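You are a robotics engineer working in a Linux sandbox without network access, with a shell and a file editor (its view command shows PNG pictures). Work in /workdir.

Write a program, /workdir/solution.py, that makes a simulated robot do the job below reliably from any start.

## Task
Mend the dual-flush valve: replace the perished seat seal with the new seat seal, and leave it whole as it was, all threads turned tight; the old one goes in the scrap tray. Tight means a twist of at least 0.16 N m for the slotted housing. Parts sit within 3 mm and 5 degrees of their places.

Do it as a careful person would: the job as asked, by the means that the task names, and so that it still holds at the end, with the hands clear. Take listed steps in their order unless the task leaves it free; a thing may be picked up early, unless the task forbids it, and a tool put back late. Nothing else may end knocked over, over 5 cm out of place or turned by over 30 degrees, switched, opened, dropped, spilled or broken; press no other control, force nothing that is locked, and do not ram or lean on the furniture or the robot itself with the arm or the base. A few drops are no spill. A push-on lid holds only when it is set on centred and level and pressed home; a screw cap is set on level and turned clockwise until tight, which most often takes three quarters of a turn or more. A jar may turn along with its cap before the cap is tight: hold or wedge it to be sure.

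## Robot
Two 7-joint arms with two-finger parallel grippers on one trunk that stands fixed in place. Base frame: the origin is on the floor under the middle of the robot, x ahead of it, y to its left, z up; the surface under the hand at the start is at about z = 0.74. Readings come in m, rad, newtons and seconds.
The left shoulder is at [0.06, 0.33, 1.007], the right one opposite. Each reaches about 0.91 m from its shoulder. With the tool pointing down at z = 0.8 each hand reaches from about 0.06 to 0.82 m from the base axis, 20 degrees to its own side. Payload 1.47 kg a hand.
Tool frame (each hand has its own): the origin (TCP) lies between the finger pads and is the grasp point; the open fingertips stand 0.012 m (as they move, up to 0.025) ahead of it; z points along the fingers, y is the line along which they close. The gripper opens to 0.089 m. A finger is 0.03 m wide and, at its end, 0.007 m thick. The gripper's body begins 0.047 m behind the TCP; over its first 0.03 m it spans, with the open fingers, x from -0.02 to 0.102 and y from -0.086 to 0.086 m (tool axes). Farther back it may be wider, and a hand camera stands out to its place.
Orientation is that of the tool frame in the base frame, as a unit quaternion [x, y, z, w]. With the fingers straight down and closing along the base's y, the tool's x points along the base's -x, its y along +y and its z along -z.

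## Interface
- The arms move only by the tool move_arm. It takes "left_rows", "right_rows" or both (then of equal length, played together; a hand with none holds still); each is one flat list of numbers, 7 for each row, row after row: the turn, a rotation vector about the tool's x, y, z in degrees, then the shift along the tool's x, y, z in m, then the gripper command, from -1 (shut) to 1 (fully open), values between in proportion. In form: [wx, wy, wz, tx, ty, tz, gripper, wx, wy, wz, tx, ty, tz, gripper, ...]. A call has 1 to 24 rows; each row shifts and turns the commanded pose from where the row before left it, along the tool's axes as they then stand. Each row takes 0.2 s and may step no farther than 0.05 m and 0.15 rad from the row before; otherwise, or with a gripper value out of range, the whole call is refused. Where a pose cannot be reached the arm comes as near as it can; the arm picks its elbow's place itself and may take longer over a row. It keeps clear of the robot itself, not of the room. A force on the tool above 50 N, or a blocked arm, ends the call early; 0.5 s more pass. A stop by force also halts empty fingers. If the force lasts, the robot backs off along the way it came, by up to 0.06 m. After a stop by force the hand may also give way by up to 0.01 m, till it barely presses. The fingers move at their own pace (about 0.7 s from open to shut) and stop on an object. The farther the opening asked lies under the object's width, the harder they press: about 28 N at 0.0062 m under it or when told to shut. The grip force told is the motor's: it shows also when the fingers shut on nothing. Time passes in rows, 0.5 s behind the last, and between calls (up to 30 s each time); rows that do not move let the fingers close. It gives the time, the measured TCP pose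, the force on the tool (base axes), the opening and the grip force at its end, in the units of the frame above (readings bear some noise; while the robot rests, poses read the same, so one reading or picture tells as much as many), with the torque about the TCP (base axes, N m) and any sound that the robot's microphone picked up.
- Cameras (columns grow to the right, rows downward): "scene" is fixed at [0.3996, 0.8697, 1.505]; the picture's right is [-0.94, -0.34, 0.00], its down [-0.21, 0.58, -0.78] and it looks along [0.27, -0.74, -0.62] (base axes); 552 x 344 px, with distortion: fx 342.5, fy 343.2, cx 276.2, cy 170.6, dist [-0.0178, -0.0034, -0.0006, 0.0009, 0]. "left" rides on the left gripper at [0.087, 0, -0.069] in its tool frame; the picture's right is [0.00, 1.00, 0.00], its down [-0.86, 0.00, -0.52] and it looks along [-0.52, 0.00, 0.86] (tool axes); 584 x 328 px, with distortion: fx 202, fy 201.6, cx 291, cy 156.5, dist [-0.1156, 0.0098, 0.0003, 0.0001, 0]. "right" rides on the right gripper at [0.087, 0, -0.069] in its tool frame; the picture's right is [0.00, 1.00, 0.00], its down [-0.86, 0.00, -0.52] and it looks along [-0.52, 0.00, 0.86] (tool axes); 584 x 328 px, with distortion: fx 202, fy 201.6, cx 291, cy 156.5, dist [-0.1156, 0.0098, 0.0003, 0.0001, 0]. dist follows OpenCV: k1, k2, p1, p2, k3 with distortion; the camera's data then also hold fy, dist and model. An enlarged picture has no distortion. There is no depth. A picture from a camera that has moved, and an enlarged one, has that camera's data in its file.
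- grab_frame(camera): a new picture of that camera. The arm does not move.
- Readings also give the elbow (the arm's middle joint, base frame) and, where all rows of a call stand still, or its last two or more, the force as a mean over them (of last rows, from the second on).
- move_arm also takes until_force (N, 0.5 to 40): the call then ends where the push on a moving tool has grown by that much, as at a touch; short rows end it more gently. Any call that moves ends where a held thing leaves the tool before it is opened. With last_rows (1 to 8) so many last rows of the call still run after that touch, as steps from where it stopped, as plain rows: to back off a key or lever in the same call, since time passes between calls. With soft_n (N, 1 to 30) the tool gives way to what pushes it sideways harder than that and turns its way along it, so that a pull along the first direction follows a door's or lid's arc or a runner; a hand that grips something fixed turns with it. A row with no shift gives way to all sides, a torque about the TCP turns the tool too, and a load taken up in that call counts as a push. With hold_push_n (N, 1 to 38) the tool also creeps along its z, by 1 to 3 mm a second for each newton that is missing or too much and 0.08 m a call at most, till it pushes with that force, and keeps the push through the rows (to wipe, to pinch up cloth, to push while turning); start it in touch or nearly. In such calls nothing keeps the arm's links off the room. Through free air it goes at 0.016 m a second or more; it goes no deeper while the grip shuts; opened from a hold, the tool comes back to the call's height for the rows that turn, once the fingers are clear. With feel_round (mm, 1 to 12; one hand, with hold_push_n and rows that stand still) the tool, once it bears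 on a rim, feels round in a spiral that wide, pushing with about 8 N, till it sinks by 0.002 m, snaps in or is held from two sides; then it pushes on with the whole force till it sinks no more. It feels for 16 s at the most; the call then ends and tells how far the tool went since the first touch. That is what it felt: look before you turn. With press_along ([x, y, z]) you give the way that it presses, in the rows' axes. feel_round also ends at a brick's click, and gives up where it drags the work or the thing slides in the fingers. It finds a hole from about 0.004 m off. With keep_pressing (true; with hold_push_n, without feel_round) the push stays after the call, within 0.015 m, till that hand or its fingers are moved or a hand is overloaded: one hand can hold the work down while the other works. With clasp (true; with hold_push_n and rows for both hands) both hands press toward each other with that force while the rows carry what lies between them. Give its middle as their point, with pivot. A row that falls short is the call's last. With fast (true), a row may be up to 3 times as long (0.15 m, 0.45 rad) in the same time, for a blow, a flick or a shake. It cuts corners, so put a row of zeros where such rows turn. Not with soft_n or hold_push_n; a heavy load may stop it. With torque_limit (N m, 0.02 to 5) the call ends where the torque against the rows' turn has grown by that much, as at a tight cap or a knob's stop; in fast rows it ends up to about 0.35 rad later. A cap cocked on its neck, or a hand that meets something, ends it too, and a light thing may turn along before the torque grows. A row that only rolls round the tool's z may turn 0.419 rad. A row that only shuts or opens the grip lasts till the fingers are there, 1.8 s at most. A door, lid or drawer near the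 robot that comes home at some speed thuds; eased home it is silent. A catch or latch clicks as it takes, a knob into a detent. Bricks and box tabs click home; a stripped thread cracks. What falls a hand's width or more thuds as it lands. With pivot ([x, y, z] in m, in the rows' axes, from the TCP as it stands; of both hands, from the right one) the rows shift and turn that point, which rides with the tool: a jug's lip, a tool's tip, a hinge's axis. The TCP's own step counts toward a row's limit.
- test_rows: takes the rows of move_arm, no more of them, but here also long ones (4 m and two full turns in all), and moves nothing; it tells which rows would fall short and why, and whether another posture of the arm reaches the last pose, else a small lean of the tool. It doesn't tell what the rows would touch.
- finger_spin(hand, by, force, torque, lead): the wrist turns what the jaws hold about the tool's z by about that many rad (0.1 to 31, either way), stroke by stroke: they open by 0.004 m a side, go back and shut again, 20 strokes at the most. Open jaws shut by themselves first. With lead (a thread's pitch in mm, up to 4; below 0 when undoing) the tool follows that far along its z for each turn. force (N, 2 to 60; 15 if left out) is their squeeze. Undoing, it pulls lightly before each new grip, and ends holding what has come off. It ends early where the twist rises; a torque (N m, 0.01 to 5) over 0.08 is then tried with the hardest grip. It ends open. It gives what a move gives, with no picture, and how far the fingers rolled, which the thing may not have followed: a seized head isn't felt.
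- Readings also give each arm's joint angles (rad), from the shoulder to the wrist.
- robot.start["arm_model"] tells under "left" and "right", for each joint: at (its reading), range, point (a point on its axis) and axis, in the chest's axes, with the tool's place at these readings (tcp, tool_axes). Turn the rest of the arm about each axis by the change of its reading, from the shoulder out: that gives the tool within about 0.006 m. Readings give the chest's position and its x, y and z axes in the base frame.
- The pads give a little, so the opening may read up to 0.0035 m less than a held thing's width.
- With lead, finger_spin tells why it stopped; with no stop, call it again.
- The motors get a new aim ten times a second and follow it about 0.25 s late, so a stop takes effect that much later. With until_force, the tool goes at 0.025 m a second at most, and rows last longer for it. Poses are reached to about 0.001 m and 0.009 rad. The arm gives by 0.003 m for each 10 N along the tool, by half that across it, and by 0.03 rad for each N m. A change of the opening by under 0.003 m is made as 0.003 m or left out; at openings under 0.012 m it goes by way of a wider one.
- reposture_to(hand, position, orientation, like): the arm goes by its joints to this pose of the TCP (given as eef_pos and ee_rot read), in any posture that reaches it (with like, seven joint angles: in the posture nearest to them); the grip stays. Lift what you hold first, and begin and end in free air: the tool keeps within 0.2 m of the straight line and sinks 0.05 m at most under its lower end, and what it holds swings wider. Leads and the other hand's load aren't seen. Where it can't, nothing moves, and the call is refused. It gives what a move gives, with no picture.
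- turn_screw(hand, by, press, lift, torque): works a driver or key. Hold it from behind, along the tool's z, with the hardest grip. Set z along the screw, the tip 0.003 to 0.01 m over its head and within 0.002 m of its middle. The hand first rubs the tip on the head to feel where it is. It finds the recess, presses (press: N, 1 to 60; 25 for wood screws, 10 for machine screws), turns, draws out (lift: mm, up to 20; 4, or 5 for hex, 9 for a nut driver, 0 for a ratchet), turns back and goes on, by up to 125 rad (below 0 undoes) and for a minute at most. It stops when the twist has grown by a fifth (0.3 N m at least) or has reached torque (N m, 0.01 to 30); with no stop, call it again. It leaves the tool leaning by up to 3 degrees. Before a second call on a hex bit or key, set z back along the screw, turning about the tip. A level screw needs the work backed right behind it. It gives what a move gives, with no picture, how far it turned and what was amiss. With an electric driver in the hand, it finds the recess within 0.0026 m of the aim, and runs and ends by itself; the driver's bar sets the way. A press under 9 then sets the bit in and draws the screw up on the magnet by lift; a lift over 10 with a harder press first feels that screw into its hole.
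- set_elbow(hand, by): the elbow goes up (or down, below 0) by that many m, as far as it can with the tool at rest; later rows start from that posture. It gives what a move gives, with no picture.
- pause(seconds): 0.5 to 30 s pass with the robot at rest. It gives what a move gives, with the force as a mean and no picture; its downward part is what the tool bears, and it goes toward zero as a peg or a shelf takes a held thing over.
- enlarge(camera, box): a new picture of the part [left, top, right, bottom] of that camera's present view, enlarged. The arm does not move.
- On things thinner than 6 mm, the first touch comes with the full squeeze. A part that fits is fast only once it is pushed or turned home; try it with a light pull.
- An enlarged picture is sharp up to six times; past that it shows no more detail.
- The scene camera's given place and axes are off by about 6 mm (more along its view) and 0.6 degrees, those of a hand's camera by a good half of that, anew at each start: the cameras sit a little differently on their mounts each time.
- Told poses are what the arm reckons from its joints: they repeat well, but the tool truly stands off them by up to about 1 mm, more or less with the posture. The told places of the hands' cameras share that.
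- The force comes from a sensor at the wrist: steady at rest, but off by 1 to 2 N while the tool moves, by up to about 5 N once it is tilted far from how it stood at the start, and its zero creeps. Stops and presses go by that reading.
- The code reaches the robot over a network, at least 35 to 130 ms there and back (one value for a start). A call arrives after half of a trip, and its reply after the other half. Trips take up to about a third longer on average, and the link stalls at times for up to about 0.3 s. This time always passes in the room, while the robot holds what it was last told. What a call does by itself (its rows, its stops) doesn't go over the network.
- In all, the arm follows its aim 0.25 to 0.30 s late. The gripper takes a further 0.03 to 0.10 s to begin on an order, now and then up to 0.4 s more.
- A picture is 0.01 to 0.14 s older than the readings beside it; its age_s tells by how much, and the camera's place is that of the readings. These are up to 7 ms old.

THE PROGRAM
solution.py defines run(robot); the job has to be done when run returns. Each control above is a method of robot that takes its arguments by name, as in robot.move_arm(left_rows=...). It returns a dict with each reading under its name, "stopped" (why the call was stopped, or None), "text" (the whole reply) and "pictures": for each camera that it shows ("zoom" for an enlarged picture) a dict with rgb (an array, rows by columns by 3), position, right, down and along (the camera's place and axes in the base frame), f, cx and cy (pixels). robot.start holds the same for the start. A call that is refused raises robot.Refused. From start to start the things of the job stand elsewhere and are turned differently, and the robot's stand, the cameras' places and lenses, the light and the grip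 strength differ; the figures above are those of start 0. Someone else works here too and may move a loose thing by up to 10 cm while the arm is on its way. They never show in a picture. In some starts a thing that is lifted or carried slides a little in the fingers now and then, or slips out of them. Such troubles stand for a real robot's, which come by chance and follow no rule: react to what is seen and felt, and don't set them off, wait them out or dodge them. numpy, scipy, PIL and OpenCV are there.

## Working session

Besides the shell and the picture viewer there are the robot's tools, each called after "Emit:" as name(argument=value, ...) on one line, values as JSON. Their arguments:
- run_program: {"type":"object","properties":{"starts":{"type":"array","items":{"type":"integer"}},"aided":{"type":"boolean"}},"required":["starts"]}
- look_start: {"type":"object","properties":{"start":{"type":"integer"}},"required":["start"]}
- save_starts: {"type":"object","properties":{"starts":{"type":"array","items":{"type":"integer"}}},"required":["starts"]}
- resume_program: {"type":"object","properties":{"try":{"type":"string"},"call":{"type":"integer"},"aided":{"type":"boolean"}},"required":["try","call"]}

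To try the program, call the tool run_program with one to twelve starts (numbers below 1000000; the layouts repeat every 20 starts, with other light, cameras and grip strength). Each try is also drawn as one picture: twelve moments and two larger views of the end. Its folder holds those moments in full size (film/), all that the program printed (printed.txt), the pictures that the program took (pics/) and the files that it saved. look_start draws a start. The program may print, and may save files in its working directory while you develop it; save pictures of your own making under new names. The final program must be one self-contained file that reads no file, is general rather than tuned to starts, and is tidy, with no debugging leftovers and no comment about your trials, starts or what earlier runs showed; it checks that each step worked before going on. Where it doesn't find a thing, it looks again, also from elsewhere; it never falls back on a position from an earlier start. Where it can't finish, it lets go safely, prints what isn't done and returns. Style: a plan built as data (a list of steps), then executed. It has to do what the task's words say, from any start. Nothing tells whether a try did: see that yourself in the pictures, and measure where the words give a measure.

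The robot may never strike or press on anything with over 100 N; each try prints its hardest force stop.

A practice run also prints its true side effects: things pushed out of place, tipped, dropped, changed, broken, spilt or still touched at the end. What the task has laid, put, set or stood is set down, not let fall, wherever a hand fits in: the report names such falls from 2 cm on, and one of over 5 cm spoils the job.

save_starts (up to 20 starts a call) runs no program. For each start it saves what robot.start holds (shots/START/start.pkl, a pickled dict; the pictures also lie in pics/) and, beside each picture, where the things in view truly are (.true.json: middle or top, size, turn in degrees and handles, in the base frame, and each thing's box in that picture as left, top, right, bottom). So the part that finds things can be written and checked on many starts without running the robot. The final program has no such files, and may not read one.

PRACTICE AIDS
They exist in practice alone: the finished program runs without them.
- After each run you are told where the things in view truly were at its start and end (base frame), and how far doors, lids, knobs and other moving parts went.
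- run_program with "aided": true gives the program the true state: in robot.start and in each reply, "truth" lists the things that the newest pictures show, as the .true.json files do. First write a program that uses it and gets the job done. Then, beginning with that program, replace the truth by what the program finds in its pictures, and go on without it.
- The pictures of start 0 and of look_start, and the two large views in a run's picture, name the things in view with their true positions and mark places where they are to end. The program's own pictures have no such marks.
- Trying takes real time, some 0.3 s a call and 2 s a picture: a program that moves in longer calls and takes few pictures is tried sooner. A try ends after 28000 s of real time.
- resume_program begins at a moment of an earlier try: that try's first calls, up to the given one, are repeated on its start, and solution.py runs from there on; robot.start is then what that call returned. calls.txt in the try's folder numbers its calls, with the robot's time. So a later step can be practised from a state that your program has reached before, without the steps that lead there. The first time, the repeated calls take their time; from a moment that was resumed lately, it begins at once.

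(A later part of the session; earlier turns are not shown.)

```bash
cd /workdir; sed -n 421,800p dev/p2.py
```

```text
    # -------- keeping clear

    def floor(self, points):
        """The height of what things rest on at these places."""
        return self.table + (PLATE * (self.plate.beside(points) < 0) if self.plate else 0.0)

    def was_bare(self, points):
        """Whether one of the first views showed the bare table at these places."""
        spots = [(view, view.project(at_height(points, self.table))) for view in self.first_views]
        return np.any([view.shows(uv) & (sample(view.tint("table"), uv) > 0.5) for view, uv in spots], 0)

    def blocks(self, but=None):
        tube = Fix(self.tube)
        blocks = [self.plate, Block(tube, 0.057, self.table + 0.073),
                  Block(tube, 0.03 if HOUSING in self.on_tube else 0.012, self.tube[2]),
                  Block(self.tray, 0.004, self.table + 0.036, 0.063, hollow=True),
                  Block(self.board, 0.083, self.table + 0.006), Block(self.board, 0.02, self.table + PEDESTAL)]
        for part, fix in self.lying.items():
            if part is not but:
                middle, length = part.shape.middle(fix), part.shape.height * math.sin(math.radians(fix.tilt))
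                top = middle[2] + part.shape.sole(-fix.axis)
                blocks.append(Block(Fix(middle), math.hypot(part.shape.radius, length / 2), top))
        return blocks

    def choose(self, part, positions, axes, costs, floor):
        """Go above the best of these poses round a part, by room, reach and their own costs; gives its number."""
        blocks = [block for block in self.blocks(part) if block.top > floor + 0.003]
        room = clearance(self.arm.balls(part.opening, positions, axes), blocks)
        cramp = np.where(room < -0.012, np.inf, 10 * np.maximum(0.002 - room, 0) - np.minimum(room, 0.02))
        loaded = self.above(positions) + (0.0 if self.held else max(part.pinch, 0.0)) * UP
        costs = costs + cramp + self.arm.effort(loaded, axes)
        for _ in range(16):
            repeats = sum(np.sum(axes * spent, (1, 2)) > 2.94 for spent in self.spent)
            best = int(np.argmin(costs + 0.02 * repeats))
            if costs[best] == np.inf:
                break
            self.spent.append(axes[best])
            if self.arrive(positions[best], axes[best]):
                return best
            costs[best] = np.inf
        self.balked = self.arm
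        raise Mishap(f"the hand can't get at the place of the {part.name}")

    def free_spots(self, part):
        """Bare places on the table, and their costs: least for those near the valve that are in the way of nothing."""
        arm, blocks = self.arm, self.blocks(part)
        spots = at_height(self.tube, self.table) + lattice((-0.32, -0.08, 0.02), (-0.46, 0.46, 0.02), (0, 0, 1))
        spots = spots[np.abs(apart(spots, arm.shoulder) - 0.6) < 0.14]
        spots = spots[self.was_bare(spots[:, None] + lattice(*[(-0.06, 0.06, 0.02)] * 2, (0, 0, 1))).mean(-1) > 0.9]
        if not len(spots):
            raise Mishap("no bare place on the table is to be seen")

        def hand_at(part, bases, back=0.0):
            axes = arm.facing(bases, LEAN)
            grasp = pinch_place(part, Fix(np.zeros(3)), tool_axes(0, LEAN), -1.0) - [back, 0, 0]
            return arm.balls(part.opening, bases + axes @ (grasp @ tool_axes(0, LEAN)), axes)

        seat = self.tube + OLD_SEAL.seat * UP
        visits = np.concatenate([hand_at(other, fix.base) for other, fix in self.lying.items() if other is not part]
                                + [hand_at(OLD_SEAL, self.tray.base)]
                                + [hand_at(OLD_SEAL, seat, back) for back in (0.0, 0.06)])
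        beside = apart(spots[:, None], visits[:, :3]) - part.shape.radius
        rooms = np.array([clearance(hand_at(part, spots), blocks),
                          np.min(np.maximum(beside, visits[:, 2] - self.table - part.shape.height) - visits[:, 3], -1),
                          np.min([block.beside(spots) for block in blocks], 0) - part.shape.radius - 0.035])
        wanted = 0.08 if part is HOUSING else 0.04
        cramp = 4 * np.maximum(wanted - rooms, 0) + 40 * np.maximum(0.015 - rooms, 0)
        return spots, apart(spots, self.tube) + cramp.sum(0)

    # -------- finding things

    def bench_grid(self, z, around=None, radius=0.14, step=0.003):
        if around is None:
            return lattice((0.15, 0.95, 0.004), (-0.85, 0.85, 0.004), (z, z, 1))
        return at_height(around, z) + lattice((-radius, radius, step), (-radius, radius, step), (0, 0, 1))

    def footings(self, part, *region):
        """Places in a region of the bench on which a part may rest."""
        grid = self.bench_grid(self.table, *region)
        grid = at_height(grid, self.floor(grid))
        if self.tube is not None:
            grid = grid[apart(grid, self.tube) > 0.04]
        return np.concatenate([grid, at_height(grid, self.table + PEDESTAL)]) if part is NEW_SEAL else grid

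    def spot_valve(self, view):
        """The tube's top, from a blue cap with a yellow collar under it; None if the view has none."""
        tops = self.bench_grid(self.table + TUBE_HEIGHT)
        collars = tops + (COLLAR.seat + 0.01) * UP + COLLAR.shape.radius * unit((view.eye - tops) * [1, 1, 0])
        yellow = cv2.dilate(view.tint(COLLAR.colour), np.ones((5, 5)))
        tops = tops[sample(yellow, view.project(collars)) > 0.5]
        found = len(tops) and match(view, CAP.shape, CAP.colour, tops + CAP.seat * UP, slack=0.004)
        return found.base - CAP.seat * UP if found and found.quality > 0.55 else None

    def spot_plate(self, view):
        """The stand's plate, turned so that the bare table shows beyond its edges and not within them."""
        place, bare = at_height(self.tube, self.table + PLATE), view.tint("table")
        edge = lattice((1, 1, 1), (-0.9, 0.9, 0.1), (0, 0, 1))
        edges = np.concatenate(edge @ turned(np.arange(0, 360, 90)))

        def contrast(axes):
            outer, inner = (sample(bare, view.project(place + half * edges @ axes.T)) for half in (0.093, 0.075))
            return np.mean(outer - inner)

        return Block(Fix(place, max(turned(np.arange(0, 90, 2)), key=contrast)), 0.002, place[2], 0.08)

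    def spot_tray(self, view, around=None):
        """Where the scrap tray stands; None if the view doesn't show it whole."""
        found = match(view, TRAY, "red", self.bench_grid(self.table, around, 0.16, 0.006), slack=0.02)
        points = self.bench_grid(self.table + TRAY.height / 2, found.base, 0.13, 0.002)
        red = (sample(view.tint("red"), view.project(points)) > 0.5).astype(np.uint8).reshape(131, 131)
        count, labels = cv2.connectedComponents(cv2.morphologyEx(red, cv2.MORPH_CLOSE, np.ones((3, 3))))
        if found.quality < 0.6 or count < 2:
            return None
        tray = points[labels.ravel() == 1 + np.bincount(labels.ravel())[1:].argmax(), :2]
        middle, sides, yaw = cv2.minAreaRect((tray * 1000).astype(np.float32))
        return Fix(np.append(np.divide(middle, 1000), self.table), turned(yaw)) if 105 < min(sides) < 175 else None

    def spot_part(self, view, part, around=None, ruled_out=()):
        """Where a part lies on the bench, roughly; None if the view doesn't show it."""
        footings = self.footings(part, around)
        if self.tube is not None:       # the clutter round the work has patches of every colour
            on_fittings = apart(footings[:, None], [self.tube, self.tray.base, self.board.base]).min(-1) < 0.12
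            footings = footings[self.was_bare(footings) | on_fittings]
        for place in ruled_out:
            footings = footings[apart(footings, place) > 0.025]
        for other, fix in self.lying.items():
            if other is not part:
                footings = footings[apart(footings, other.shape.middle(fix)) > other.shape.radius]
        if not len(footings):
            return None
        found = guesses(view, part, footings, part.ends, 0.003)
        if found[0].quality < 0.85:
            found += guesses(view, part, footings, part.tilted([90], 20), 0.003)
        return best_of(found, 0.5)

    def examine(self, part, rough):
        """Make out from above how a part lies, its quality telling for edges and colour both; None if it doesn't."""
        arm, middle, size = self.arm, part.shape.middle(rough), max(part.shape.radius, part.shape.height / 2)
        ahead, aside, _ = (middle - arm.position) @ level_axes(arm.axes)
        if not -0.1 < ahead < 0.3 or abs(aside) > 0.15:
            self.hover(middle)
        view, footings = arm.look(middle, 0.02 + 1.3 * size), self.footings(part, middle, 0.01 + 0.3 * size, 0.002)
        found = make_out(view, part, footings, self.lying[part])
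        if not found:
            return None
        likeness = found.quality * guess_at(view, part, part.shape.footing(found)[None], found.axes, 0.002).quality
        slant = unit(view.eye - middle) @ found.axis
        if part.one_way and abs(slant) < 0.3:       # seen side on, its ends look alike
            self.hover(middle + math.copysign(0.2, slant * arm.axes[:, 1] @ found.axis) * arm.axes[:, 1])
            view = arm.look(middle, 0.02 + 1.3 * size)
            either = best_pose(view, part.bored, [found, part.flipped(found)], [], self.lying[part])
            found = either if either.quality > 0.6 else found
        return Fix(found.base, found.axes, likeness)

    def sightings(self, part, last):
        """Whatever looks like a part, first round its last place and then all over the bench."""
        ruled_out = []
        for number, view in enumerate(self.views_from([self.overlook(last, 0.14)], last)):
            for _ in range(3):
                rough = self.spot_part(view, part, None if number else last, ruled_out)
                if not rough:
                    break
                ruled_out.append(part.shape.middle(rough))
                found = self.examine(part, rough)
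                if found:
                    yield found

    def first_seen(self, spot, views, what):
        for view in views:
            found = spot(view)
            if found is not None:
                return found
        raise Mishap(f"the {what} is nowhere to be seen")

    def views_from(self, first_views, around):
        yield from first_views
        yield from self.lookouts(around)

    def find_tray(self):
        views = self.views_from([self.overlook(self.tray.base)], self.tray.base)
        self.tray = self.first_seen(self.spot_tray, views, "scrap tray")

    def find_lying(self, part, goal):
        """Search until something is surely the part, or else take the likeliest thing on the bench for it."""
        last, best, best_trust = part.shape.footing(self.lying[part]), None, 0.4
        self.use_best_for(last, goal)
        self.arm.opening = FULL_GAP
        for found in self.sightings(part, last):
            middle = part.shape.middle(found)
            misses = sum(apart(middle, place) < 0.04 for place in self.misses)
            trust = found.quality + 0.3 * (apart(middle, last) < 0.12) + 0.25 * self.was_bare(middle) - 0.2 * misses
            if trust > best_trust:
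                best, best_trust = found, trust
            if trust > 0.82:
                break
        if not best:
            self.misses = []
            raise Mishap(f"the {part.name} is nowhere to be seen")
        self.lying[part] = best

    def measure(self, part, rough):
        """Where exactly a part lies that is close before the hand; None if it isn't there."""
        middle = part.shape.middle(rough)
        view = self.arm.look(middle, 0.028 + 0.6 * part.shape.height)
        ends = part.ends if part is DISC or not rough.on_end else [np.eye(3)]
        footings = self.footings(part, middle, 0.016, 0.002)
        poses = guesses(view, part, footings, [rough.axes @ end for end in ends], 0.002)
        shape = part.shape if rough.on_end else part.bored
        found = best_pose(view, shape, [] if part.leans(rough) else poses, poses, rough)
        return found if found.quality > 0.5 else None

    def measure_on_tube(self, part):
        """Where a part sits on the tube, seen from the hand's place before it; None if it isn't there."""
        seat, frame, span = self.tube + part.seat * UP, level_axes(self.arm.axes), part.shape.height + 0.008
        view = self.arm.look(seat + span / 2 * UP, 0.03 + span / 2)
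        grid = seat + lattice((0, 0, 1), (-0.002, 0.002, 0.001), (-0.003, 0.008, 0.001)) @ frame.T
        guess = match(view, part.shape, None if part.grey else part.colour, grid, frame, 0.0015)
        centred = Fix(at_height(seat, guess.base[2]), frame)
        found = best_fit(view, part.shape, guess, [0.001, 0.0015, 0.003], [3, 3, 0], centred)
        return found if guess.quality > 0.4 and found.quality > 0.5 else None

    def gauge(self):
        """Measure how the held part has slid and tipped in the fingers; gives the picture if that could be seen."""
        arm, part, expected = self.arm, self.held, self.held_fix()
        view = arm.look(expected.base + (part.shape.height / 2 - 0.008) * UP, 0.028 + 0.45 * part.shape.height)
        shape = Squashed(part.shape, min(arm.gap / part.width, 1.0)) if part.rubber else part.shape
        play = ([0.001, 0.0004, 0.006], [4, 5, 0]) if part.rubber else ([0.0018, 0.0004, 0.006], [0.5, 5, 0])
        pivot, best = arm.position + 0.015 * arm.axes[:, 2], Fix(expected.base)
        for tip in (0, -8, 8, -16, 16):
            turn = spin(math.radians(tip) * arm.axes[:, 1])
            prior = Fix(pivot + turn @ (expected.base - pivot), turn @ expected.axes)
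            grid = prior.base + lattice((0, 0, 1), (0, 0, 1), (-0.016, 0.010, 0.0005))
            guess = match(view, shape, None if part.grey else part.colour, grid, prior.axes, 0.0012)
            found = best_fit(view, shape, guess, *play, prior)
            if guess.quality > 0.25 and found.quality > best.quality + (0.1 if tip else 0.0):
                best = found
            if best.quality > 0.7:
                break
        if not self.holding():
            raise Mishap(f"the {part.name} has left the fingers")
        if best.quality < 0.35:
            return None
        self.hold = Fix(arm.axes.T @ (best.base - arm.position), arm.axes.T @ best.axes, best.quality)
        return view

    # -------- taking and leaving parts

    def holding(self):
        return self.arm.pressing and (self.held.rubber or abs(self.arm.gap - self.held_width) < 0.0025)

    def held_fix(self):
        return Fix(self.arm.position + self.arm.axes @ self.hold.base, self.arm.axes @ self.hold.axes)

    def close_on(self, part, fix):
        """Shut the fingers on a part, which centres it and lines it up between them."""
        arm, was_on_tube = self.arm, self.on_tube.pop(part, None) is not None
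        axis, middle = fix.axis @ arm.axes, (part.shape.middle(fix) - arm.position) @ arm.axes * [1, 0, 1]
        kept, side = ([0, 1, 0], [1, 0, 0]) if abs(axis[1]) > 0.7 else ([1, 0, 1], [0, 1, 0])
        axis = unit(axis * kept)
        self.hold = Fix(middle - part.shape.height / 2 * axis, np.column_stack([np.cross(side, axis), side, axis]))
        arm.set_opening(part.grip)
        self.held, self.held_width = part, arm.gap
        widths = [part.width] if was_on_tube else [part.width, 2 * part.shape.radius, part.shape.height]
        yields = part.rubber and not was_on_tube
        if not (arm.pressing and (yields or any(abs(arm.gap - width) < 0.003 for width in widths))):
            self.lying[part] = Fix(at_height(fix.base, self.table))
            self.misses.append(fix.base)
            self.let_go()
            raise Mishap(f"the fingers missed the {part.name}")
        self.lying.pop(part, None)
        self.spent, self.misses, self.balked = [], [], None

    def let_go(self, opening=None):
        self.arm.set_opening(opening or self.held.opening)
        self.held = None

    def stand_before_valve(self, part, level):
        """Bring the open hand to a little before where it would pinch a part on the tube; gives that place."""
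        arm = self.arm
        axes = arm.facing(self.tube, LEAN)
        position = pinch_place(part, Fix(self.tube + level * UP), axes)
        before = position - 0.06 * level_axes(axes)[:, 0]
        arm.opening = part.opening
        if apart(arm.position, before) > 0.01 or np.trace(axes.T @ arm.axes) < 2.99:
            self.travel(before, axes)
        self.descend(before)
        return position

    def pull_off(self, part):
        """Pinch a part on the tube and lift it over the tube's top."""
        arm, level = self.arm, self.on_tube[part]
        arm.creep(self.stand_before_valve(part, level))
        self.close_on(part, Fix(self.tube + level * UP))
        if arm.feel(0.014 * UP, 25 if part is CAP else 14, 0.004):
            self.let_go()
            self.on_tube[part] = level
            arm.shift(-0.06 * arm.ahead, 0.015)
            if part is HOUSING:
                self.screwed = 120
                self.unscrew()
            raise Mishap(f"the {part.name} doesn't come off")
        if part.rubber:     # it goes soft as it leaves the tube, and would drop back if that took long
            arm.shift(0.249 * UP, SWIFT)
        else:
            arm.shift((self.tube[2] + 0.018 - self.held_fix().base[2]) * UP, 0.012)
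        self.gauge()
        if self.held_fix().base[2] < self.tube[2] + 0.008:
            arm.shift(0.012 * UP, 0.012)

    def grasps(self, part, fix):
        """Ways to pinch a lying part: the cost, the tool's axes, and the part's pose with its future top up."""
        poses, found = [fix], []
        if not (part.one_way or fix.on_end):
            poses.append(part.flipped(fix))
        along = math.degrees(math.atan2(fix.axis[1], fix.axis[0])) + np.arange(0, 360, 15)
        for lean in LEANS:
            for axes in self.arm.facing(fix.base, lean, SWINGS) if fix.on_end else tool_axes(along, lean):
                askew = abs(axes[:, 1] @ fix.axis)
                if askew < 0.3 or askew > 0.99 and part.shape.height < 0.06 and not part.rubber:
                    for pose in poses:
                        cost = 0.03 * askew + 0.0008 * landing(part, axes.T @ pose.axis)[1]
                        found.append((cost + (0.0 if lean == LEAN and pose.tilt < 16 else 0.05), axes, pose))
        return found

    def pick_up(self, part):
        """Pinch a part that lies on the bench and lift it; True if it is held upright in the usual way."""
        arm, footing = self.arm, part.shape.footing(self.lying[part])
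        floor = min(footing[2], self.floor(footing) + 0.005)
        costs, all_axes, poses = zip(*self.grasps(part, self.lying[part]))
        positions = np.array([pinch_place(part, pose, axes, floor) for pose, axes in zip(poses, all_axes)])
        arm.opening = part.opening
        best = self.choose(part, positions, np.array(all_axes), np.array(costs), footing[2])
        axes, pose = all_axes[best], poses[best]
        away = standoff(part, pose, axes)
        self.descend(positions[best] + away)
        found = self.measure(part, pose)
        if not found:
            self.misses.append(footing)
            self.lying[part] = Fix(footing)
            raise Mishap(f"the {part.name} isn't where it seemed to be")
        footing = part.shape.footing(found)
        position = pinch_place(part, found, axes, min(footing[2], self.floor(footing) + 0.005))
        arm.creep(position + min(away[2], arm.position[2] - position[2]) * UP)
        arm.creep(position + 0.005 * UP, 4)
        if arm.feel(position - arm.position, 3, SLOW):
            arm.shift(0.001 * UP)
        self.close_on(part, found)
        arm.shift((0.049 if part.rubber else 0.03) * UP, SWIFT if part.rubber else 0.006)
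        usual = found.tilt < 16 and np.allclose(axes[2], tool_axes(0, LEAN)[2])
        if usual:
            self.gauge()
        return usual

    def take(self, part, goal):
        """End with a part held in the usual way by an arm that reaches the goal, righting it or handing it on first."""
        for _ in range(6):
            if self.held:
                usual = False
            elif part in self.on_tube:
                self.use_best_for(self.tube, goal)
                self.pull_off(part)
                usual = True
            else:
                self.find_lying(part, goal)
                self.use_best_for(self.lying[part].base, goal)
                usual = self.pick_up(part)
            if usual and self.arm.strain(goal) < REACH:
                return
            self.set_down()
        raise Mishap(f"the {part.name} won't stand upright")

    def lay(self, places, costs, lean, opening):
        """Bring the held part down on the best of these places until it rests, let go and draw back."""
        arm, part, level = self.arm, self.held, tool_axes(0, lean)
        footing = part.shape.footing(Fix(level @ self.hold.base, level @ self.hold.axes))
        footing[2] = min(footing[2], lowest_corner(level, arm.gap))
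        swings = np.tile(SWINGS, len(places))
        places, costs = np.repeat(places, len(SWINGS), 0), np.repeat(costs, len(SWINGS))
        all_axes = arm.facing(places, lean, swings)
```

```bash
cd /workdir; sed -n 801,1161p dev/p2.py
```

```text
        positions = places - all_axes @ (footing @ level)
        # A part laid on its side is best taken again if its top doesn't point away from the arm.
        costs = costs + 0.05 * np.maximum(np.sum((all_axes @ self.hold.axis) * arm.towards(places), -1) - 0.2, 0)
        position = positions[self.choose(part, positions, all_axes, costs, places[0, 2])]
        self.descend(position + 0.018 * UP)
        for _ in range(3):
            arm.feel((position[2] - 0.008 - arm.position[2]) * UP, 2.5, SLOW)
            if arm.position[2] < position[2] + 0.005:
                break
        self.lying[part], self.spent = self.held_fix(), []
        self.let_go(opening)
        arm.creep(arm.position + standoff(part, self.lying[part], arm.axes))

    def set_down(self):
        """Put the held part on a free spot of the table, upright if the hand can turn it that far."""
        spots, costs = self.free_spots(self.held)
        self.lay(spots, 0.1 * costs, landing(self.held, self.hold.axis)[0], self.held.opening)

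    def slip_on(self):
        """Lower the held part over the tube to its seat and leave it there."""
        arm, part = self.arm, self.held
        axes = arm.facing(self.tube, LEAN)
        over = self.tube + 0.014 * UP - axes @ self.hold.base
        self.travel(over, axes)
        arm.creep(over)
        view, tube = self.gauge(), Fix(self.tube, level_axes(axes))
        if view is None or self.held_fix().tilt > (14 if part.rubber else 4):
            raise Mishap(f"the {part.name} doesn't sit right in the fingers")
        if part is not HOUSING:
            grid = self.tube + lattice((0, 0, 1), (-0.01, 0.01, 0.001), (-0.003, 0.003, 0.001)) @ tube.axes.T
            seen = fit(view, TUBE, match(view, TUBE, None, grid, tube.axes, 0.001), [0.001, 0.004, 0.002], prior=tube)
            tube = seen if seen.quality > 0.7 else tube
        if apart(tube.base, self.tube) > 0.004:
            raise Mishap("the valve has shifted")
        if part.shape.height > 0.03:    # a tall part has to be plumb
            arm.move((arm.position, spin(np.cross(self.held_fix().axis, UP)) @ arm.axes))
        unloaded = arm.read("contact_force")
        self.find_mouth(tube.base)
        self.slide_down(tube.base[2] + part.seat, unloaded)
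        if part is CAP:
            self.snap_on()
        else:
            arm.feel((tube.base[2] + part.seat - 0.005 - self.held_fix().base[2]) * UP, 10 if part.rubber else 5, 0.002)
        self.on_tube[part] = part.seat
        self.let_go()
        arm.shift(0.003 * UP)
        arm.shift(-0.06 * arm.ahead, 0.015)

    def find_mouth(self, top):
        """Ease the held part's bore over the tube's top, trying nearer and farther, which the camera judges worst."""
        arm, part = self.arm, self.held
        over = top + (0.003 - (part.shape.height - 0.004 if part is HOUSING else 0.0)) * UP
        for ahead in (0.0, 0.002, -0.002, 0.004, -0.004):
            for _ in range(2):
                arm.creep(arm.position + over + ahead * arm.ahead - self.held_fix().base, pace=SLOW)
            arm.feel(-0.008 * UP, 5, 0.001)
            if self.held_fix().base[2] < over[2] - 0.0055:
                return
        raise Mishap(f"the {part.name} doesn't go over the tube")

    def slide_down(self, seat, unloaded):
        """Lower the held part to this height, giving way to whatever pushes it sideways."""
        arm, part, stalls = self.arm, self.held, 0
        snug = seat + (0.009 if part is CAP or part.rubber else 0.003)
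        while arm.feel((snug - self.held_fix().base[2]) * UP, 5, 0.003) and self.held_fix().base[2] > snug:
            push = (arm.read("contact_force") - unloaded) * [1, 1, 0]
            stalls += 1
            if stalls > (1 if part.rubber else 10):
                raise Mishap(f"the {part.name} catches on its way down")
            arm.shift(0.0007 * push / max(np.linalg.norm(push), 0.5) + 0.0005 * UP)
            if stalls % 3 == 0:
                self.gauge()

    def snap_on(self):
        """Press the held cap home: it must be heard to snap, or else withstand a light pull."""
        arm = self.arm
        for force in (18, 25):
            arm.feel(-0.04 * UP, force, 0.002)
            if "snap" in arm.reading.get("heard", "") or arm.feel(0.008 * UP, 3, 0.001):
                return
        raise Mishap(f"the {CAP.name} doesn't snap on")

    # -------- the thread

    def straddle(self):
        """Put the open fingers round the housing from above; gives the height at which the palm meets the tube."""
        self.use(self.main)
        arm = self.arm
        axes = arm.facing(self.tube, 0)
        ahead, entry = level_axes(axes)[:, 0], self.tube - 0.037 * UP
        arm.opening, self.wound = 0.079, 0.0
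        if apart(arm.position, entry - 0.07 * ahead) > 0.03 or arm.twisted:
            self.travel(entry - 0.07 * ahead, arm.facing(self.tube, 30))
        arm.move((entry - 0.07 * ahead + 0.013 * UP, arm.facing(self.tube, 20)), (entry - 0.05 * ahead, axes))
        arm.creep(entry, 8)
        arm.opening = 0.072
        for _ in range(3):
            touched = arm.feel((self.tube[2] - 0.053 - arm.position[2]) * UP, 2.5, 0.002)
            if abs(arm.position[2] - (self.tube[2] - 0.046)) < 0.0035 and touched:
                return arm.position[2]
        raise Mishap("the palm doesn't find the tube's top")

    def wind(self, goal, pace=20, lead=0.0, **limit):
        """Roll the wrist to this angle (degrees, clockwise from above); True if the limit ended it."""
        before, turn = self.arm.axes, goal - self.wound
        try:
            return self.arm.roll(turn, pace, lead, **limit)
        finally:
            rolled = math.degrees(math.atan2(self.arm.axes[:, 0] @ before[:, 1], self.arm.axes[:, 0] @ before[:, 0]))
            self.wound += turn / 2 + (rolled - turn / 2 + 180) % 360 - 180

    def turn_housing(self, goal, pace=20, **limit):
        """Wind the gripped housing along its thread; True if the limit ended it."""
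        before = self.wound
        try:
            return self.wind(goal, pace, THREAD_PITCH, **limit)
        finally:
            self.screwed += self.wound - before

    def grip_housing(self, angle, height):
        arm = self.arm
        arm.shift((height - arm.position[2]) * UP)
        self.wind(angle)
        arm.shift(at_height(self.tube, height) - arm.position)
        arm.set_opening(0.0)
        if abs(arm.gap - HOUSING.width) > 0.003:
            raise Mishap("the fingers missed the housing")

    def unstraddle(self):
        arm = self.arm
        arm.set_opening(0.079)
        arm.shift((self.tube[2] - 0.037 - arm.position[2]) * UP)
        self.wind(0.0)
        back = arm.position - 0.07 * arm.ahead
        arm.move((back, arm.axes), (back - 0.01 * arm.ahead + 0.02 * UP, arm.facing(self.tube, LEAN)), pace=0.015)

    def stroke_ends(self):
        """The wrist angles between which it turns the housing: anticlockwise end first."""
        return (-STROKE, 0.0) if self.main.outward > 0 else (0.0, STROKE)

    def tightening_stroke(self, height):
        """Turn the housing clockwise as far as one grip goes; True if it came tight."""
        arm, (low, high) = self.arm, self.stroke_ends()
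        unloaded = arm.read("ft_torque")[2]
        self.grip_housing(low, height)
        if self.turn_housing(high, 12, torque_limit=0.1):
            for _ in range(16):
                if abs(arm.read("ft_torque")[2] - unloaded) > TIGHT:
                    return True
                self.wind(self.wound + 2.5)
        arm.set_opening(0.072)
        return False

    # -------- the plan's actions

    def survey(self):
        for arm in self.arms:
            self.rest(arm)
        middle = np.array([0.6, 0.0, self.table])
        tube = self.first_seen(self.spot_valve, self.views_from(self.first_views, middle), "valve")
        self.main = min(self.arms, key=lambda arm: apart(arm.shoulder, tube))
        self.use(self.main)
        bench = self.overlook(at_height(tube, self.table) - [0.17, 0, 0])
        views = self.first_views = [bench, *self.first_views]
        self.tray = self.first_seen(self.spot_tray, self.views_from(views, tube), "scrap tray")
        seal = best_of([self.spot_part(view, NEW_SEAL) for view in views], 0.65) or self.first_seen(
            lambda view: best_of([self.spot_part(view, NEW_SEAL)], 0.65), self.lookouts(tube), NEW_SEAL.name)
        self.lying[NEW_SEAL] = self.board = Fix(NEW_SEAL.shape.footing(seal))
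        self.use(self.main)
        axes = self.arm.facing(tube, LEAN)
        frame = level_axes(axes)
        for back, up, doubt in ((0.09, 0.075, 0.024), (0.045, 0.015, 0.006)):
            position = pinch_place(CAP, Fix(tube + CAP.seat * UP), axes) + frame @ [-back, 0, up]
            if up > 0.05:
                self.travel(position, axes)
            self.arm.move((position, axes), pace=0.02)
            view = self.arm.look(tube - 0.02 * UP, 0.04 + doubt)
            grid = tube + CAP.seat * UP + lattice(*[(-doubt, doubt, doubt / 8)] * 3) @ frame.T
            cap = match(view, CAP.shape, CAP.colour, grid, frame, 0.0015 + doubt / 24)
            found = best_fit(view, VALVE_HEAD, Fix(cap.base - CAP.seat * UP, frame), [0.02] * 3)
            if cap.quality < 0.6 or found.quality < 0.7:
                raise Mishap("the valve's head isn't where it seemed to be")
            tube = found.base
        self.tube, self.table = tube, tube[2] - TUBE_HEIGHT
        self.plate = self.spot_plate(bench)

    def follow_valve(self):
        """Look down on the tube's mouth, and take note if the stand has shifted."""
        self.use(self.main)
        self.arm.opening = FULL_GAP
        position = self.above(self.tube - 0.02 * self.arm.towards(self.tube))
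        if CAP not in self.on_tube and self.arrive(position, self.arm.facing(self.tube, 15)):
            view, grid = self.arm.look(self.tube, 0.045), self.bench_grid(self.tube[2], self.tube, 0.03, 0.001)
            found = fit(view, TUBE_MOUTH, match(view, TUBE_MOUTH, None, grid, slack=0.001), [0.003, 0.003, 0])
            if found.quality > 0.7 and apart(found.base, self.tube) > 0.0025:
                self.plate.place.base += found.base - self.tube
                self.tube = found.base

    def park(self, part):
        """Take a part off the valve and stand it on the table."""
        self.take(part, self.tube)
        self.set_down()
        found = self.measure(part, Fix(self.lying[part].base))
        if not found:
            raise Mishap(f"the {part.name} doesn't stand where it was set down")
        self.lying[part] = found

    def unscrew(self):
        palm = self.straddle()
        low, high = self.stroke_ends()
        while self.screwed > 12:
            self.grip_housing(high, palm + 0.002)
            self.turn_housing(high - min(self.screwed, 25), 4)
            self.turn_housing(max(low, self.wound - self.screwed))
            self.arm.set_opening(0.072)
        self.screwed = 0.0
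        self.unstraddle()

    def scrap(self, part):
        """Lay a part in the scrap tray."""
        if part in self.lying and self.lies_in_tray(part):
            return
        self.take(part, self.tray.base + [0.03, 0, 0])      # the hand stands steeper there, which costs reach
        self.find_tray()
        place = self.tray.base + 0.004 * UP - 0.012 * self.arm.towards(self.tray.base)
        self.lay(place[None], np.zeros(1), 32, part.width + 0.008)
        if not self.lies_in_tray(part):
            raise Mishap(f"the {part.name} isn't seen in the scrap tray")

    def lies_in_tray(self, part):
        self.use_best_for(self.tray.base)
        self.arm.opening = FULL_GAP
        self.find_tray()
        floor = self.tray.base + 0.004 * UP + lattice(*[(-0.054, 0.054, 0.003)] * 2, (0, 0, 1)) @ self.tray.axes.T
        found = guesses(self.arm.look(self.tray.base, 0.1), part, floor, part.ends + part.tilted([90], 30), 0.003)[0]
        if found.quality > 0.5:
            self.lying[part] = found
        return found.quality > 0.5

    def refit(self, part):
        """Put a part on the valve and see that it sits in its place."""
        self.take(part, self.tube)
        self.slip_on()
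        if part is not HOUSING:
            self.check_seated(part)

    def check_seated(self, part):
        found = self.measure_on_tube(part)
        if not found:
            raise Mishap(f"the {part.name} isn't seen on the valve")
        level = found.base[2] - self.tube[2]
        rise, tilt = (0.0016, 4.2) if part.rubber else (0.0025, 5.0)
        if level > part.seat + rise or found.tilt > tilt:
            self.on_tube[part] = max(level, part.seat)
            raise Mishap(f"the {part.name} isn't down on its seat")

    def tighten(self):
        """Screw the housing on until the wrist feels it tight, and see that this took the whole thread."""
        palm = self.straddle()
        tight = any(self.tightening_stroke(palm + 0.004) for _ in range(6))
        self.unstraddle()
        if not tight:
            raise Mishap("the housing doesn't come tight")
        if self.screwed < THREAD_TURN - 180:
            self.screwed += 90
            self.unscrew()
            raise Mishap("the housing binds before it is down")

    def stand_clear(self):
        """Take the hands clear, first lowering anything still held until it rests."""
        if self.held:
            self.arm.feel((self.table - self.arm.position[2]) * UP, 4)
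            self.let_go()
        self.rise()
        self.rest(self.arm)

    # -------- after a mishap

    def give_up_hold(self):
        """Open the fingers, noting where their part is to be looked for: on the tube first, if it was near that."""
        part, base = self.held, self.held_fix().base
        if apart(base, self.tube) < 0.07 and base[2] > self.tube[2] + part.seat - 0.01:
            self.on_tube[part] = part.seat
        else:
            self.lying[part] = Fix(at_height(base, self.table))
        self.let_go()

    def regain(self):
        """End with the hand empty and up in the clear, having set down what it still held."""
        arm = self.arm
        arm.wait(1.5)
        if self.held and not self.holding():
            self.give_up_hold()
        if self.tube is not None and not self.held and apart(arm.position, self.tube) < 0.02 and arm.axes[2, 2] < -0.99:
            self.unstraddle()
        elif arm.position[2] < self.safe_height() - 0.03 and arm.feel(0.02 * UP, 15) and self.held:
            if apart(self.held_fix().base, self.tube) < 0.01:
                self.give_up_hold()
        if not arm.reaches((self.above(arm.position) + 0.02 * UP, arm.axes)):
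            arm.move((self.above(arm.position - 0.05 * arm.towards(arm.position)), arm.facing(arm.position, LEAN)))
        self.rise()
        if self.held:
            if abs(landing(self.held, self.hold.axis)[0] - LEAN) < 20 and self.held_fix().tilt < 20:
                self.gauge()
            self.set_down()
            self.rise()
        if self.tube is not None:
            self.follow_valve()


# ---------------------------------------------------------------- the plan

TRIES = 8
PLAN = [
    ("find the valve, the new seal and the scrap tray", Job.survey),
    ("take off the top cap", Job.park, CAP),
    ("take off the stop collar", Job.park, COLLAR),
    ("unscrew the housing", Job.unscrew),
    ("take off the housing", Job.park, HOUSING),
    ("take off the ballast ring", Job.park, RING),
    ("take off the float", Job.park, FLOAT),
    ("take off the lift disc", Job.park, DISC),
    ("lay the perished seal in the scrap tray", Job.scrap, OLD_SEAL),
    ("see that the valve stands where it stood", Job.follow_valve),
    ("fit the new seal", Job.refit, NEW_SEAL),
    ("fit the lift disc", Job.refit, DISC),
    ("fit the float", Job.refit, FLOAT),
    ("fit the ballast ring", Job.refit, RING),
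    ("fit the housing", Job.refit, HOUSING),
    ("screw the housing tight", Job.tighten),
    ("fit the stop collar", Job.refit, COLLAR),
    ("press on the top cap", Job.refit, CAP),
    ("take the hands clear", Job.stand_clear),
]


def attempt(job, title, action, *parts):
    """Carry out a step, trying again after a mishap; True if it was done."""
    for _ in range(TRIES):
        try:
            action(job, *parts)
            return True
        except (Mishap, job.robot.Refused) as mishap:
            print(f"Trouble while trying to {title}: {mishap}")
        for _ in range(TRIES):
            try:
                job.regain()
                break
            except (Mishap, job.robot.Refused) as mishap:
                print(f"Trouble while getting clear: {mishap}")
    return False


def run(robot):
    job = Job(robot)
    for number, step in enumerate(PLAN):
        if not attempt(job, *step):
            attempt(job, *PLAN[-1])
            print("Not done: " + "; ".join(title for title, *_ in PLAN[number:-1]))
            return
    print("The valve is mended.")
```

```bash
cd /workdir; ls runs/047_start112 runs/047_start112/pics | head -80; sed -n 175,260p runs/047_start112/calls.txt | cut -c1-200
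```

```text
runs/047_start112:
calls.txt
film
film.png
pics
printed.txt
solution.py

runs/047_start112/pics:
000_left.json
000_left.png
000_right.json
000_right.png
000_scene.json
000_scene.png
010_zoom.json
010_zoom.png
013_left.json
013_left.png
018_zoom.json
018_zoom.png
020_zoom.json
020_zoom.png
032_zoom.json
032_zoom.png
045_zoom.json
045_zoom.png
057_zoom.json
057_zoom.png
070_zoom.json
070_zoom.png
120_zoom.json
120_zoom.png
133_zoom.json
133_zoom.png
144_zoom.json
144_zoom.png
156_zoom.json
156_zoom.png
167_zoom.json
167_zoom.png
179_zoom.json
179_zoom.png
190_zoom.json
190_zoom.png
201_zoom.json
201_zoom.png
212_zoom.json
212_zoom.png
223_left.json
223_left.png
237_left.json
237_left.png
347_zoom.json
347_zoom.png
365_zoom.json
365_zoom.png
372_zoom.json
372_zoom.png
375_right.json
375_right.png
376_zoom.json
376_zoom.png
384_zoom.json
384_zoom.png
385_zoom.json
385_zoom.png
390_zoom.json
390_zoom.png
396_zoom.json
396_zoom.png
400_left.json
400_left.png
412_left.json
412_left.png
413_zoom.json
413_zoom.png
417_zoom.json
417_zoom.png
420_zoom.json
175 286.4 s move_arm
176 287.4 s move_arm
177 288.8 s move_arm
178 291.0 s move_arm
179 291.1 s enlarge
180 291.3 s test_rows
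181 291.4 s test_rows
182 292.2 s move_arm
183 292.6 s test_rows
184 292.7 s test_rows
185 294.9 s move_arm
186 295.1 s test_rows
187 295.2 s grab_frame
188 296.3 s test_rows
189 296.4 s test_rows
190 297.4 s move_arm
191 297.7 s test_rows
192 297.8 s test_rows
193 299.6 s move_arm
194 299.8 s test_rows
195 299.9 s test_rows
196 303.4 s move_arm
197 303.5 s grab_frame
198 304.6 s test_rows
199 304.7 s test_rows
200 306.5 s move_arm
201 306.8 s test_rows
202 306.9 s test_rows
203 309.8 s move_arm
204 310.0 s test_rows
205 310.1 s test_rows
206 310.2 s test_rows
207 311.3 s move_arm
208 311.6 s test_rows
209 311.7 s test_rows
210 312.8 s move_arm
211 313.0 s test_rows
212 313.1 s test_rows
213 313.2 s test_rows
214 314.3 s move_arm
215 314.6 s test_rows
216 314.7 s test_rows
217 315.8 s move_arm
218 316.0 s test_rows
219 316.1 s test_rows
220 316.2 s test_rows
221 317.2 s move_arm
222 317.6 s test_rows
223 317.6 s test_rows
224 318.7 s move_arm
225 318.9 s test_rows
226 319.0 s test_rows
227 319.1 s test_rows
228 320.1 s move_arm
229 320.4 s test_rows
230 320.5 s test_rows
231 321.5 s move_arm
232 321.8 s test_rows
233 321.9 s test_rows
234 322.0 s test_rows
235 323.1 s move_arm
236 323.5 s test_rows
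237 323.6 s test_rows
238 324.6 s move_arm
239 324.8 s test_rows
240 324.9 s test_rows
241 325.0 s test_rows
242 326.1 s move_arm
243 326.4 s test_rows
244 326.5 s test_rows
245 327.5 s move_arm
246 327.8 s test_rows
247 327.9 s test_rows
248 328.0 s test_rows
249 329.0 s move_arm
250 332.6 s reposture_to
251 333.0 s test_rows
252 333.1 s test_rows
253 333.2 s test_rows
254 334.2 s move_arm
255 334.5 s test_rows
256 334.6 s test_rows
257 338.4 s move_arm
258 338.6 s test_rows
259 338.7 s test_rows
260 338.8 s test_rows
```

```bash
cd /workdir; cat dev/ep.py; cat dev/lm.py; cat dev/wrap.py; python3 dev/ep.py 048
```

```text
"""one line per drop episode"""
import sys,glob,re
for r in sorted(glob.glob(f'/workdir/runs/{sys.argv[1]}*')):
    T=open(r+'/dev.txt').read().split('\n# ')
    for i,b in enumerate(T):
        L=b.split('\n'); loss=[l for l in L if 'LOSS' in l]
        tr=[l.split(': ',1)[1] for l in L if l.startswith('Trouble') and 'on purpose' not in l]
        if not loss and not tr: continue
        t0=float(re.search(r't=([\d.]+)',L[0])[1]); t1=float(re.search(r't=([\d.]+)',T[i+1])[1]) if i+1<len(T) else 0
        m=re.search(r'now \(array\(\[(.*?)\]\), (\d+)',loss[0]) if loss else None
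        short=lambda s:'miss' if 'missed' in s else 'notthere' if "isn't where" in s else 'unseen' if 'nowhere' in s else 'reach' if 'reach' in s else 'way' if "hand's way" in s else 'left' if 'left the' in s else s[-28:]
        print(r.split('_start')[1],L[0].split(' t=')[0][:26].ljust(26),int(t0),int(t1-t0),(re.sub(' +','',m[1]),int(m[2])) if m else '','FAIL' if 'Not done' in T[min(i+1,len(T)-1)] and i+2==len(T) else '',[short(s) for s in tr])
import sys; sys.path.insert(0,'/workdir/dev')
from off import *
L=load(sys.argv[1]); t0,t1=float(sys.argv[2]),float(sys.argv[3]); tags=sys.argv[4].split(',') if len(sys.argv)>4 and sys.argv[4] else None
BY={p.name:p for p in PARTS.values()}
ims=[]
for e in L:
    if not t0<=e['t']<=t1 or (tags and e['tag'] not in tags): continue
    p,R=e['pose']; eye,ax=e['mount']; v=View(e['pic'],p+R@eye,R@ax)
    items=[(BY[n].shape,Fix(b,a)) for n,b,a,q in e.get('fix',[])]
    im=draw(v,items,1,0.8,f"{e['t']} {e['tag']} "+' '.join(f"{f[3]:.2f}" for f in e.get('fix',[])))
    ims.append(cv2.resize(im,(584,328),interpolation=cv2.INTER_AREA))
print(len(ims)); sheet(ims[:15],3 if len(ims)>4 else 2,'/workdir/m.png')


# ---- development wrapper
import pickle, traceback, time as _time
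_LOG=[]; _CALLS=[]; _T={}; _S=dict(t=0,job=None,step='')
def _mm(v): return np.round(np.asarray(v)*1e3,1).tolist()
class _Spy:
    def __init__(s,r): s.r=r; s.start=r.start; s.Refused=r.Refused; s.note(r.start)
    def note(s,rep):
        _S['seen']={t['name'] for t in rep.get('truth',[])}
        for t in rep.get('truth',[]): _T[t['name']]=t
    def __getattr__(s,n):
        f=getattr(s.r,n)
        def g(**k):
            rep=f(**k)
            if rep.get('pictures'): s.note(rep)
            if 't' in rep: _S['t']=rep['t']
            ex=[l for l in rep['text'].split('\n') if not l.startswith(('t:','left_','right_','chest','left joints','right joints','stopped in')) and 'stops so far' not in l] if n in('move_arm','reposture_to') else []
            if n=='reposture_to' or (n=='test_rows' and 'every row is in reach' not in rep['text']): ex=[n,rep['text'][:150] if n=='test_rows' else '']
            if rep.get('stopped') and 'as was asked' not in rep['stopped']: ex.append(rep['stopped'][:200])
            if ex: print(f"   ! t={_S['t']}",ex)
            _CALLS.append((n,_S['step'],{a:b for a,b in k.items() if 'rows' not in a},{a:b for a,b in rep.items() if a not in('pictures','truth')}))
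            for c,p in (rep.get('pictures') or {}).items():
                j=_S['job']; a=j.arm
                _LOG.append(dict(step=_S['step'],t=_S['t'],pic=p,truth={t['name']:t for t in rep.get('truth',[])},pose=(a.position,a.axes),mount=a.mount,gap=a.gap,call=len(_CALLS),tag=traceback.extract_stack()[-3].name))
            return rep
        return g
def _true(part):
    t=_T.get(part.name)
    if t is None or 'centre' not in t: return None,None
    return np.array(t['centre'])-part.shape.height/2*UP,t
def _rep(tag,job,part,fix):
    B,t=_true(part); F=level_axes(job.arm.axes)
    if fix is None: print(f"  {tag} {part.name[:9]} t={_S['t']} NONE true={t and (t['centre'],t['tilt'])} seen={part.name in _S['seen']}"); return
    if _LOG: _LOG[-1].setdefault('fix',[]).append((part.name,fix.base,fix.axes,fix.quality))
    print(f"  {tag} {part.name[:9]} t={_S['t']} q={fix.quality:.2f} tilt={fix.tilt:.1f}"+(f" err={_mm(F.T@(part.shape.middle(fix)-t['centre']))} T={t['tilt']} yaw={t['yaw']}"+('' if fix.on_end else f" ax={math.degrees(math.atan2(fix.axis[1],fix.axis[0])):.0f}") if B is not None else f" at={_mm(fix.base)}"))
def _hook(name,after):
    f=getattr(Job,name)
    def g(job,*a,**k):
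        r=f(job,*a,**k); after(job,r,*a); return r
    setattr(Job,name,g)
_hook('measure',lambda j,r,p,*a:_rep('near',j,p,r))
_hook('measure_on_tube',lambda j,r,p,*a:(_rep('seat',j,p,r),r and print('     level',_mm(r.base[2]-j.tube[2]-p.seat))))
_hook('examine',lambda j,r,p,*a:_rep('exam',j,p,r))
_hook('spot_part',lambda j,r,v,p,*a,**k:_rep('spot',j,p,r))
def _g(j,r):
    a=j.arm; F=level_axes(a.axes); h=j.held_fix(); h.quality=j.hold.quality; _rep('hand',j,j.held,r and h)
    print('     slide',_mm(F.T@(a.position-pinch_place(j.held,h,a.axes))*-1),'gap',a.gap,'gf',a.read('gripper_force'))
_hook('gauge',_g)
_hook('spot_tray',lambda j,r,*a:print('  tray',r is not None and 'scrap' in _T and (_mm((r.base-_T['scrap']['top'])[:2]),round((math.degrees(math.atan2(r.axes[1,0],r.axes[0,0]))-_T['scrap']['yaw']+45)%90-45))))
_hook('spot_plate',lambda j,r,*a:print('  plate',round(math.degrees(math.atan2(r.place.axes[1,0],r.place.axes[0,0])))))
_hook('lies_in_tray',lambda j,r,p:_rep('intray',j,p,j.lying[p] if r else None))
def _ch(j,r,part,P,A,costs,floor):
    a=j.arm; ax=A[r]; out=a.towards(P[r]); side=ax[:,1]
    room=clearance(a.balls(part.opening,P[r],ax),[b for b in j.blocks(part) if b.top>floor+0.003])
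    print('  choose',a.side,'lay' if j.held else 'pick','at',np.round(P[r][:2]-j.tube[:2],2),'d',round(float(apart(P[r],a.shoulder)),2),'lean',round(math.degrees(math.atan2(-ax[2,0],-ax[2,2]))),'swing',round(a.outward*math.degrees(math.atan2(-side@out,np.cross(out,side)[2]))),'room',_mm(room),'cost',round(float(costs[r]),3),'spent',len(j.spent))
_hook('choose',_ch)
_hook('close_on',lambda j,r,*a:(not j.held_fix().tilt<16) and print('  closed gap',j.arm.gap,j.arm.read('joint angles').round(2).tolist()))
_hook('slide_down',lambda j,r,seat,*a:print('  down',_mm(j.held_fix().base[2]-seat),j.arm.read('contact_force'),'stops',sum(1 for c in _CALLS[-25:] if c[1]==_S['step'] and c[3].get('stopped'))))
_hook('straddle',lambda j,r:print('  palm',_mm(r-j.tube[2]),j.arm.read('joint angles').round(2).tolist()))
_hook('find_mouth',lambda j,r,*a:print('  entry stops',sum(1 for c in _CALLS[-15:] if c[1]==_S['step'] and c[2].get('until_force')==5 and c[3].get('stopped')),j.arm.side,j.arm is j.main))
_fit=fit
def fit(view,shape,guess,*a,**k):
    r=_fit(view,shape,guess,*a,**k)
    if (shape is TUBE or shape is TUBE_MOUTH) and 'repair stand' in _T:
        j=_S['job']; F=level_axes(j.arm.axes); print('  mouth' if shape is TUBE_MOUTH else '  tubeseen',f'g={guess.quality:.2f} q={r.quality:.2f}','shift',_mm(F.T@(r.base-j.tube)),'err',_mm(F.T@(r.base-[*_T['repair stand']['centre'][:2],0.979])))
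    return r
_un=Job.unstraddle
def _u(j): print('  unstraddle wound',round(j.wound,1),'T',j.arm.read('ft_torque'),'grips',sum(1 for c in _CALLS if c[1]==_S['step'] and 'torque_limit' in c[2])); _un(j)
Job.unstraddle=_u
_rg=Job.regain
def _r(j):
    part=j.held; a=j.arm
    if part:
        at=j.held_fix().base; j.robot.grab_frame(camera='scene'); j.robot.pause(seconds=2); j.robot.grab_frame(camera='scene'); t=_T.get(part.name)
        print('  LOSS',part.name,'t',_S['t'],'hand at',np.round(at-at_height(j.tube,j.table),3),'now',t and (np.round(np.array(t['centre'])-at_height(j.tube,j.table),3),t['tilt']),part.name in _S['seen'])
    _rg(j)
Job.regain=_r
_STATES=[]; _PARTS={p.name:p for p in (CAP,COLLAR,HOUSING,RING,FLOAT,DISC,OLD_SEAL,NEW_SEAL)}
def _enc(v,job):
    if isinstance(v,Part): return ('@part',v.name)
    if isinstance(v,Arm): return ('@arm',v.side)
    if isinstance(v,Block): return ('@block',_enc(v.place,job),v.radius,v.top,v.half,v.hollow)
    if isinstance(v,Fix): return ('@fix',v.base,v.axes,v.quality)
    if isinstance(v,View): return ('@view',v.picture,v.eye,v.axes)
    if isinstance(v,dict): return ('@dict',[(_enc(a,job),_enc(b,job)) for a,b in v.items()])
    if isinstance(v,(set,list)): return ('@'+type(v).__name__,[_enc(a,job) for a in v])
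    return v
def _dec(v,arms):
    if not(isinstance(v,tuple) and v and isinstance(v[0],str) and v[0][0]=='@'): return v
    k=v[0][1:]
    if k=='part': return _PARTS[v[1]]
    if k=='arm': return arms[v[1]]
    if k=='block': return Block(_dec(v[1],arms),*v[2:])
    if k=='fix': return Fix(*v[1:])
    if k=='view': return View(*v[1:])
    if k=='dict': return {_dec(a,arms):_dec(b,arms) for a,b in v[1]}
    return dict(set=set,list=list)[k](_dec(a,arms) for a in v[1])
def _save(job,title):
    _STATES.append(dict(title=title,call=len(_CALLS),job={k:_enc(v,job) for k,v in job.__dict__.items() if k!='robot'},arms={a.side:{k:v for k,v in a.__dict__.items() if k not in('robot','reading')} for a in job.arms}))
if '_RESUME' in globals():
    import base64,zlib
    _R=pickle.loads(zlib.decompress(base64.b64decode(_RESUME))); PLAN=PLAN[[s[0] for s in PLAN].index(_R['title']):]
    def _init(job,robot):
        arms={}
        for s,d in _R['arms'].items(): a=arms[s]=Arm.__new__(Arm); a.__dict__.update(d,robot=robot,reading=_R['reading'])
        job.__dict__.update(globals().get('_EXTRA',{})); job.__dict__.update({k:_dec(v,arms) for k,v in _R['job'].items()},robot=robot)
    Job.__init__=_init
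_attempt=attempt
def attempt(job,title,action,*parts):
    _save(job,title); _STATES[-1]['reading']={k:v for k,v in job.arm.reading.items() if k not in('pictures','truth')}
    _S['job']=job; _S['step']=title; print(f"# {title} t={_S['t']} call={len(_CALLS)}")
    r=_attempt(job,title,action,*parts)
    if action.__name__=='survey' and r and 'top cap' in _T: print('  tube err',_mm(level_axes(job.arm.axes).T@(job.tube-[*_T['top cap']['centre'][:2],0.979])),job.arm.side)
    return r
_run=run
def run(robot):
    import io,contextlib
    spy=_Spy(robot); buf=io.StringIO()
    try:
        with contextlib.redirect_stdout(buf):
            try: _run(spy)
            except Exception: print(traceback.format_exc())
    finally:
        open('dev.txt','w').write(buf.getvalue()); pickle.dump(_LOG,open('log.pkl','wb')); pickle.dump(_CALLS,open('calls.pkl','wb')); pickle.dump(_STATES,open('states.pkl','wb'))
        L=buf.getvalue().split('\n'); print('\n'.join([l[:170] for l in L if l.startswith(('Trouble','Not done','The valve')) or 'Error' in l][-8:]))
107 take off the ballast ring  170 74 ('-0.103,0.16,0.005', 0)  ['left']
107 fit the new seal           369 201 ('0.036,0.305,0.02', 25)  ['left', 'way', 'way']
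107 fit the float              630 71   ['notthere']
110 fit the lift disc          369 404 ('-0.089,0.265,0.012', 166)  ['left', 'notthere', 'notthere', 'notthere', 'notthere']
111 take off the top cap       19 205 ('-0.217,-0.006,0.016', 90)  ['left']
111 fit the new seal           510 133 ('0.012,0.253,0.022', 7)  ['left', 'way']
112 lay the perished seal in t 274 100 ('-0.141,-0.015,0.003', 0)  ['left']
```

```bash
cd /workdir; cat runs/047_start112/printed.txt | head -30; python3 - <<'E'
import cv2,numpy as np
d='runs/047_start112/pics/'
ims=[cv2.resize(cv2.imread(d+n),(584,328)) for n in ['212_zoom.png','223_left.png','237_left.png','347_zoom.png','013_left.png','000_scene.png']]
cv2.imwrite('m.png',np.vstack([np.hstack(ims[:2]),np.hstack(ims[2:4]),np.hstack(ims[4:])]))
E
```

```text
Trouble while trying to lay the perished seal in the scrap tray: the hand can't get at the place of the perished seat seal
The valve is mended.
```

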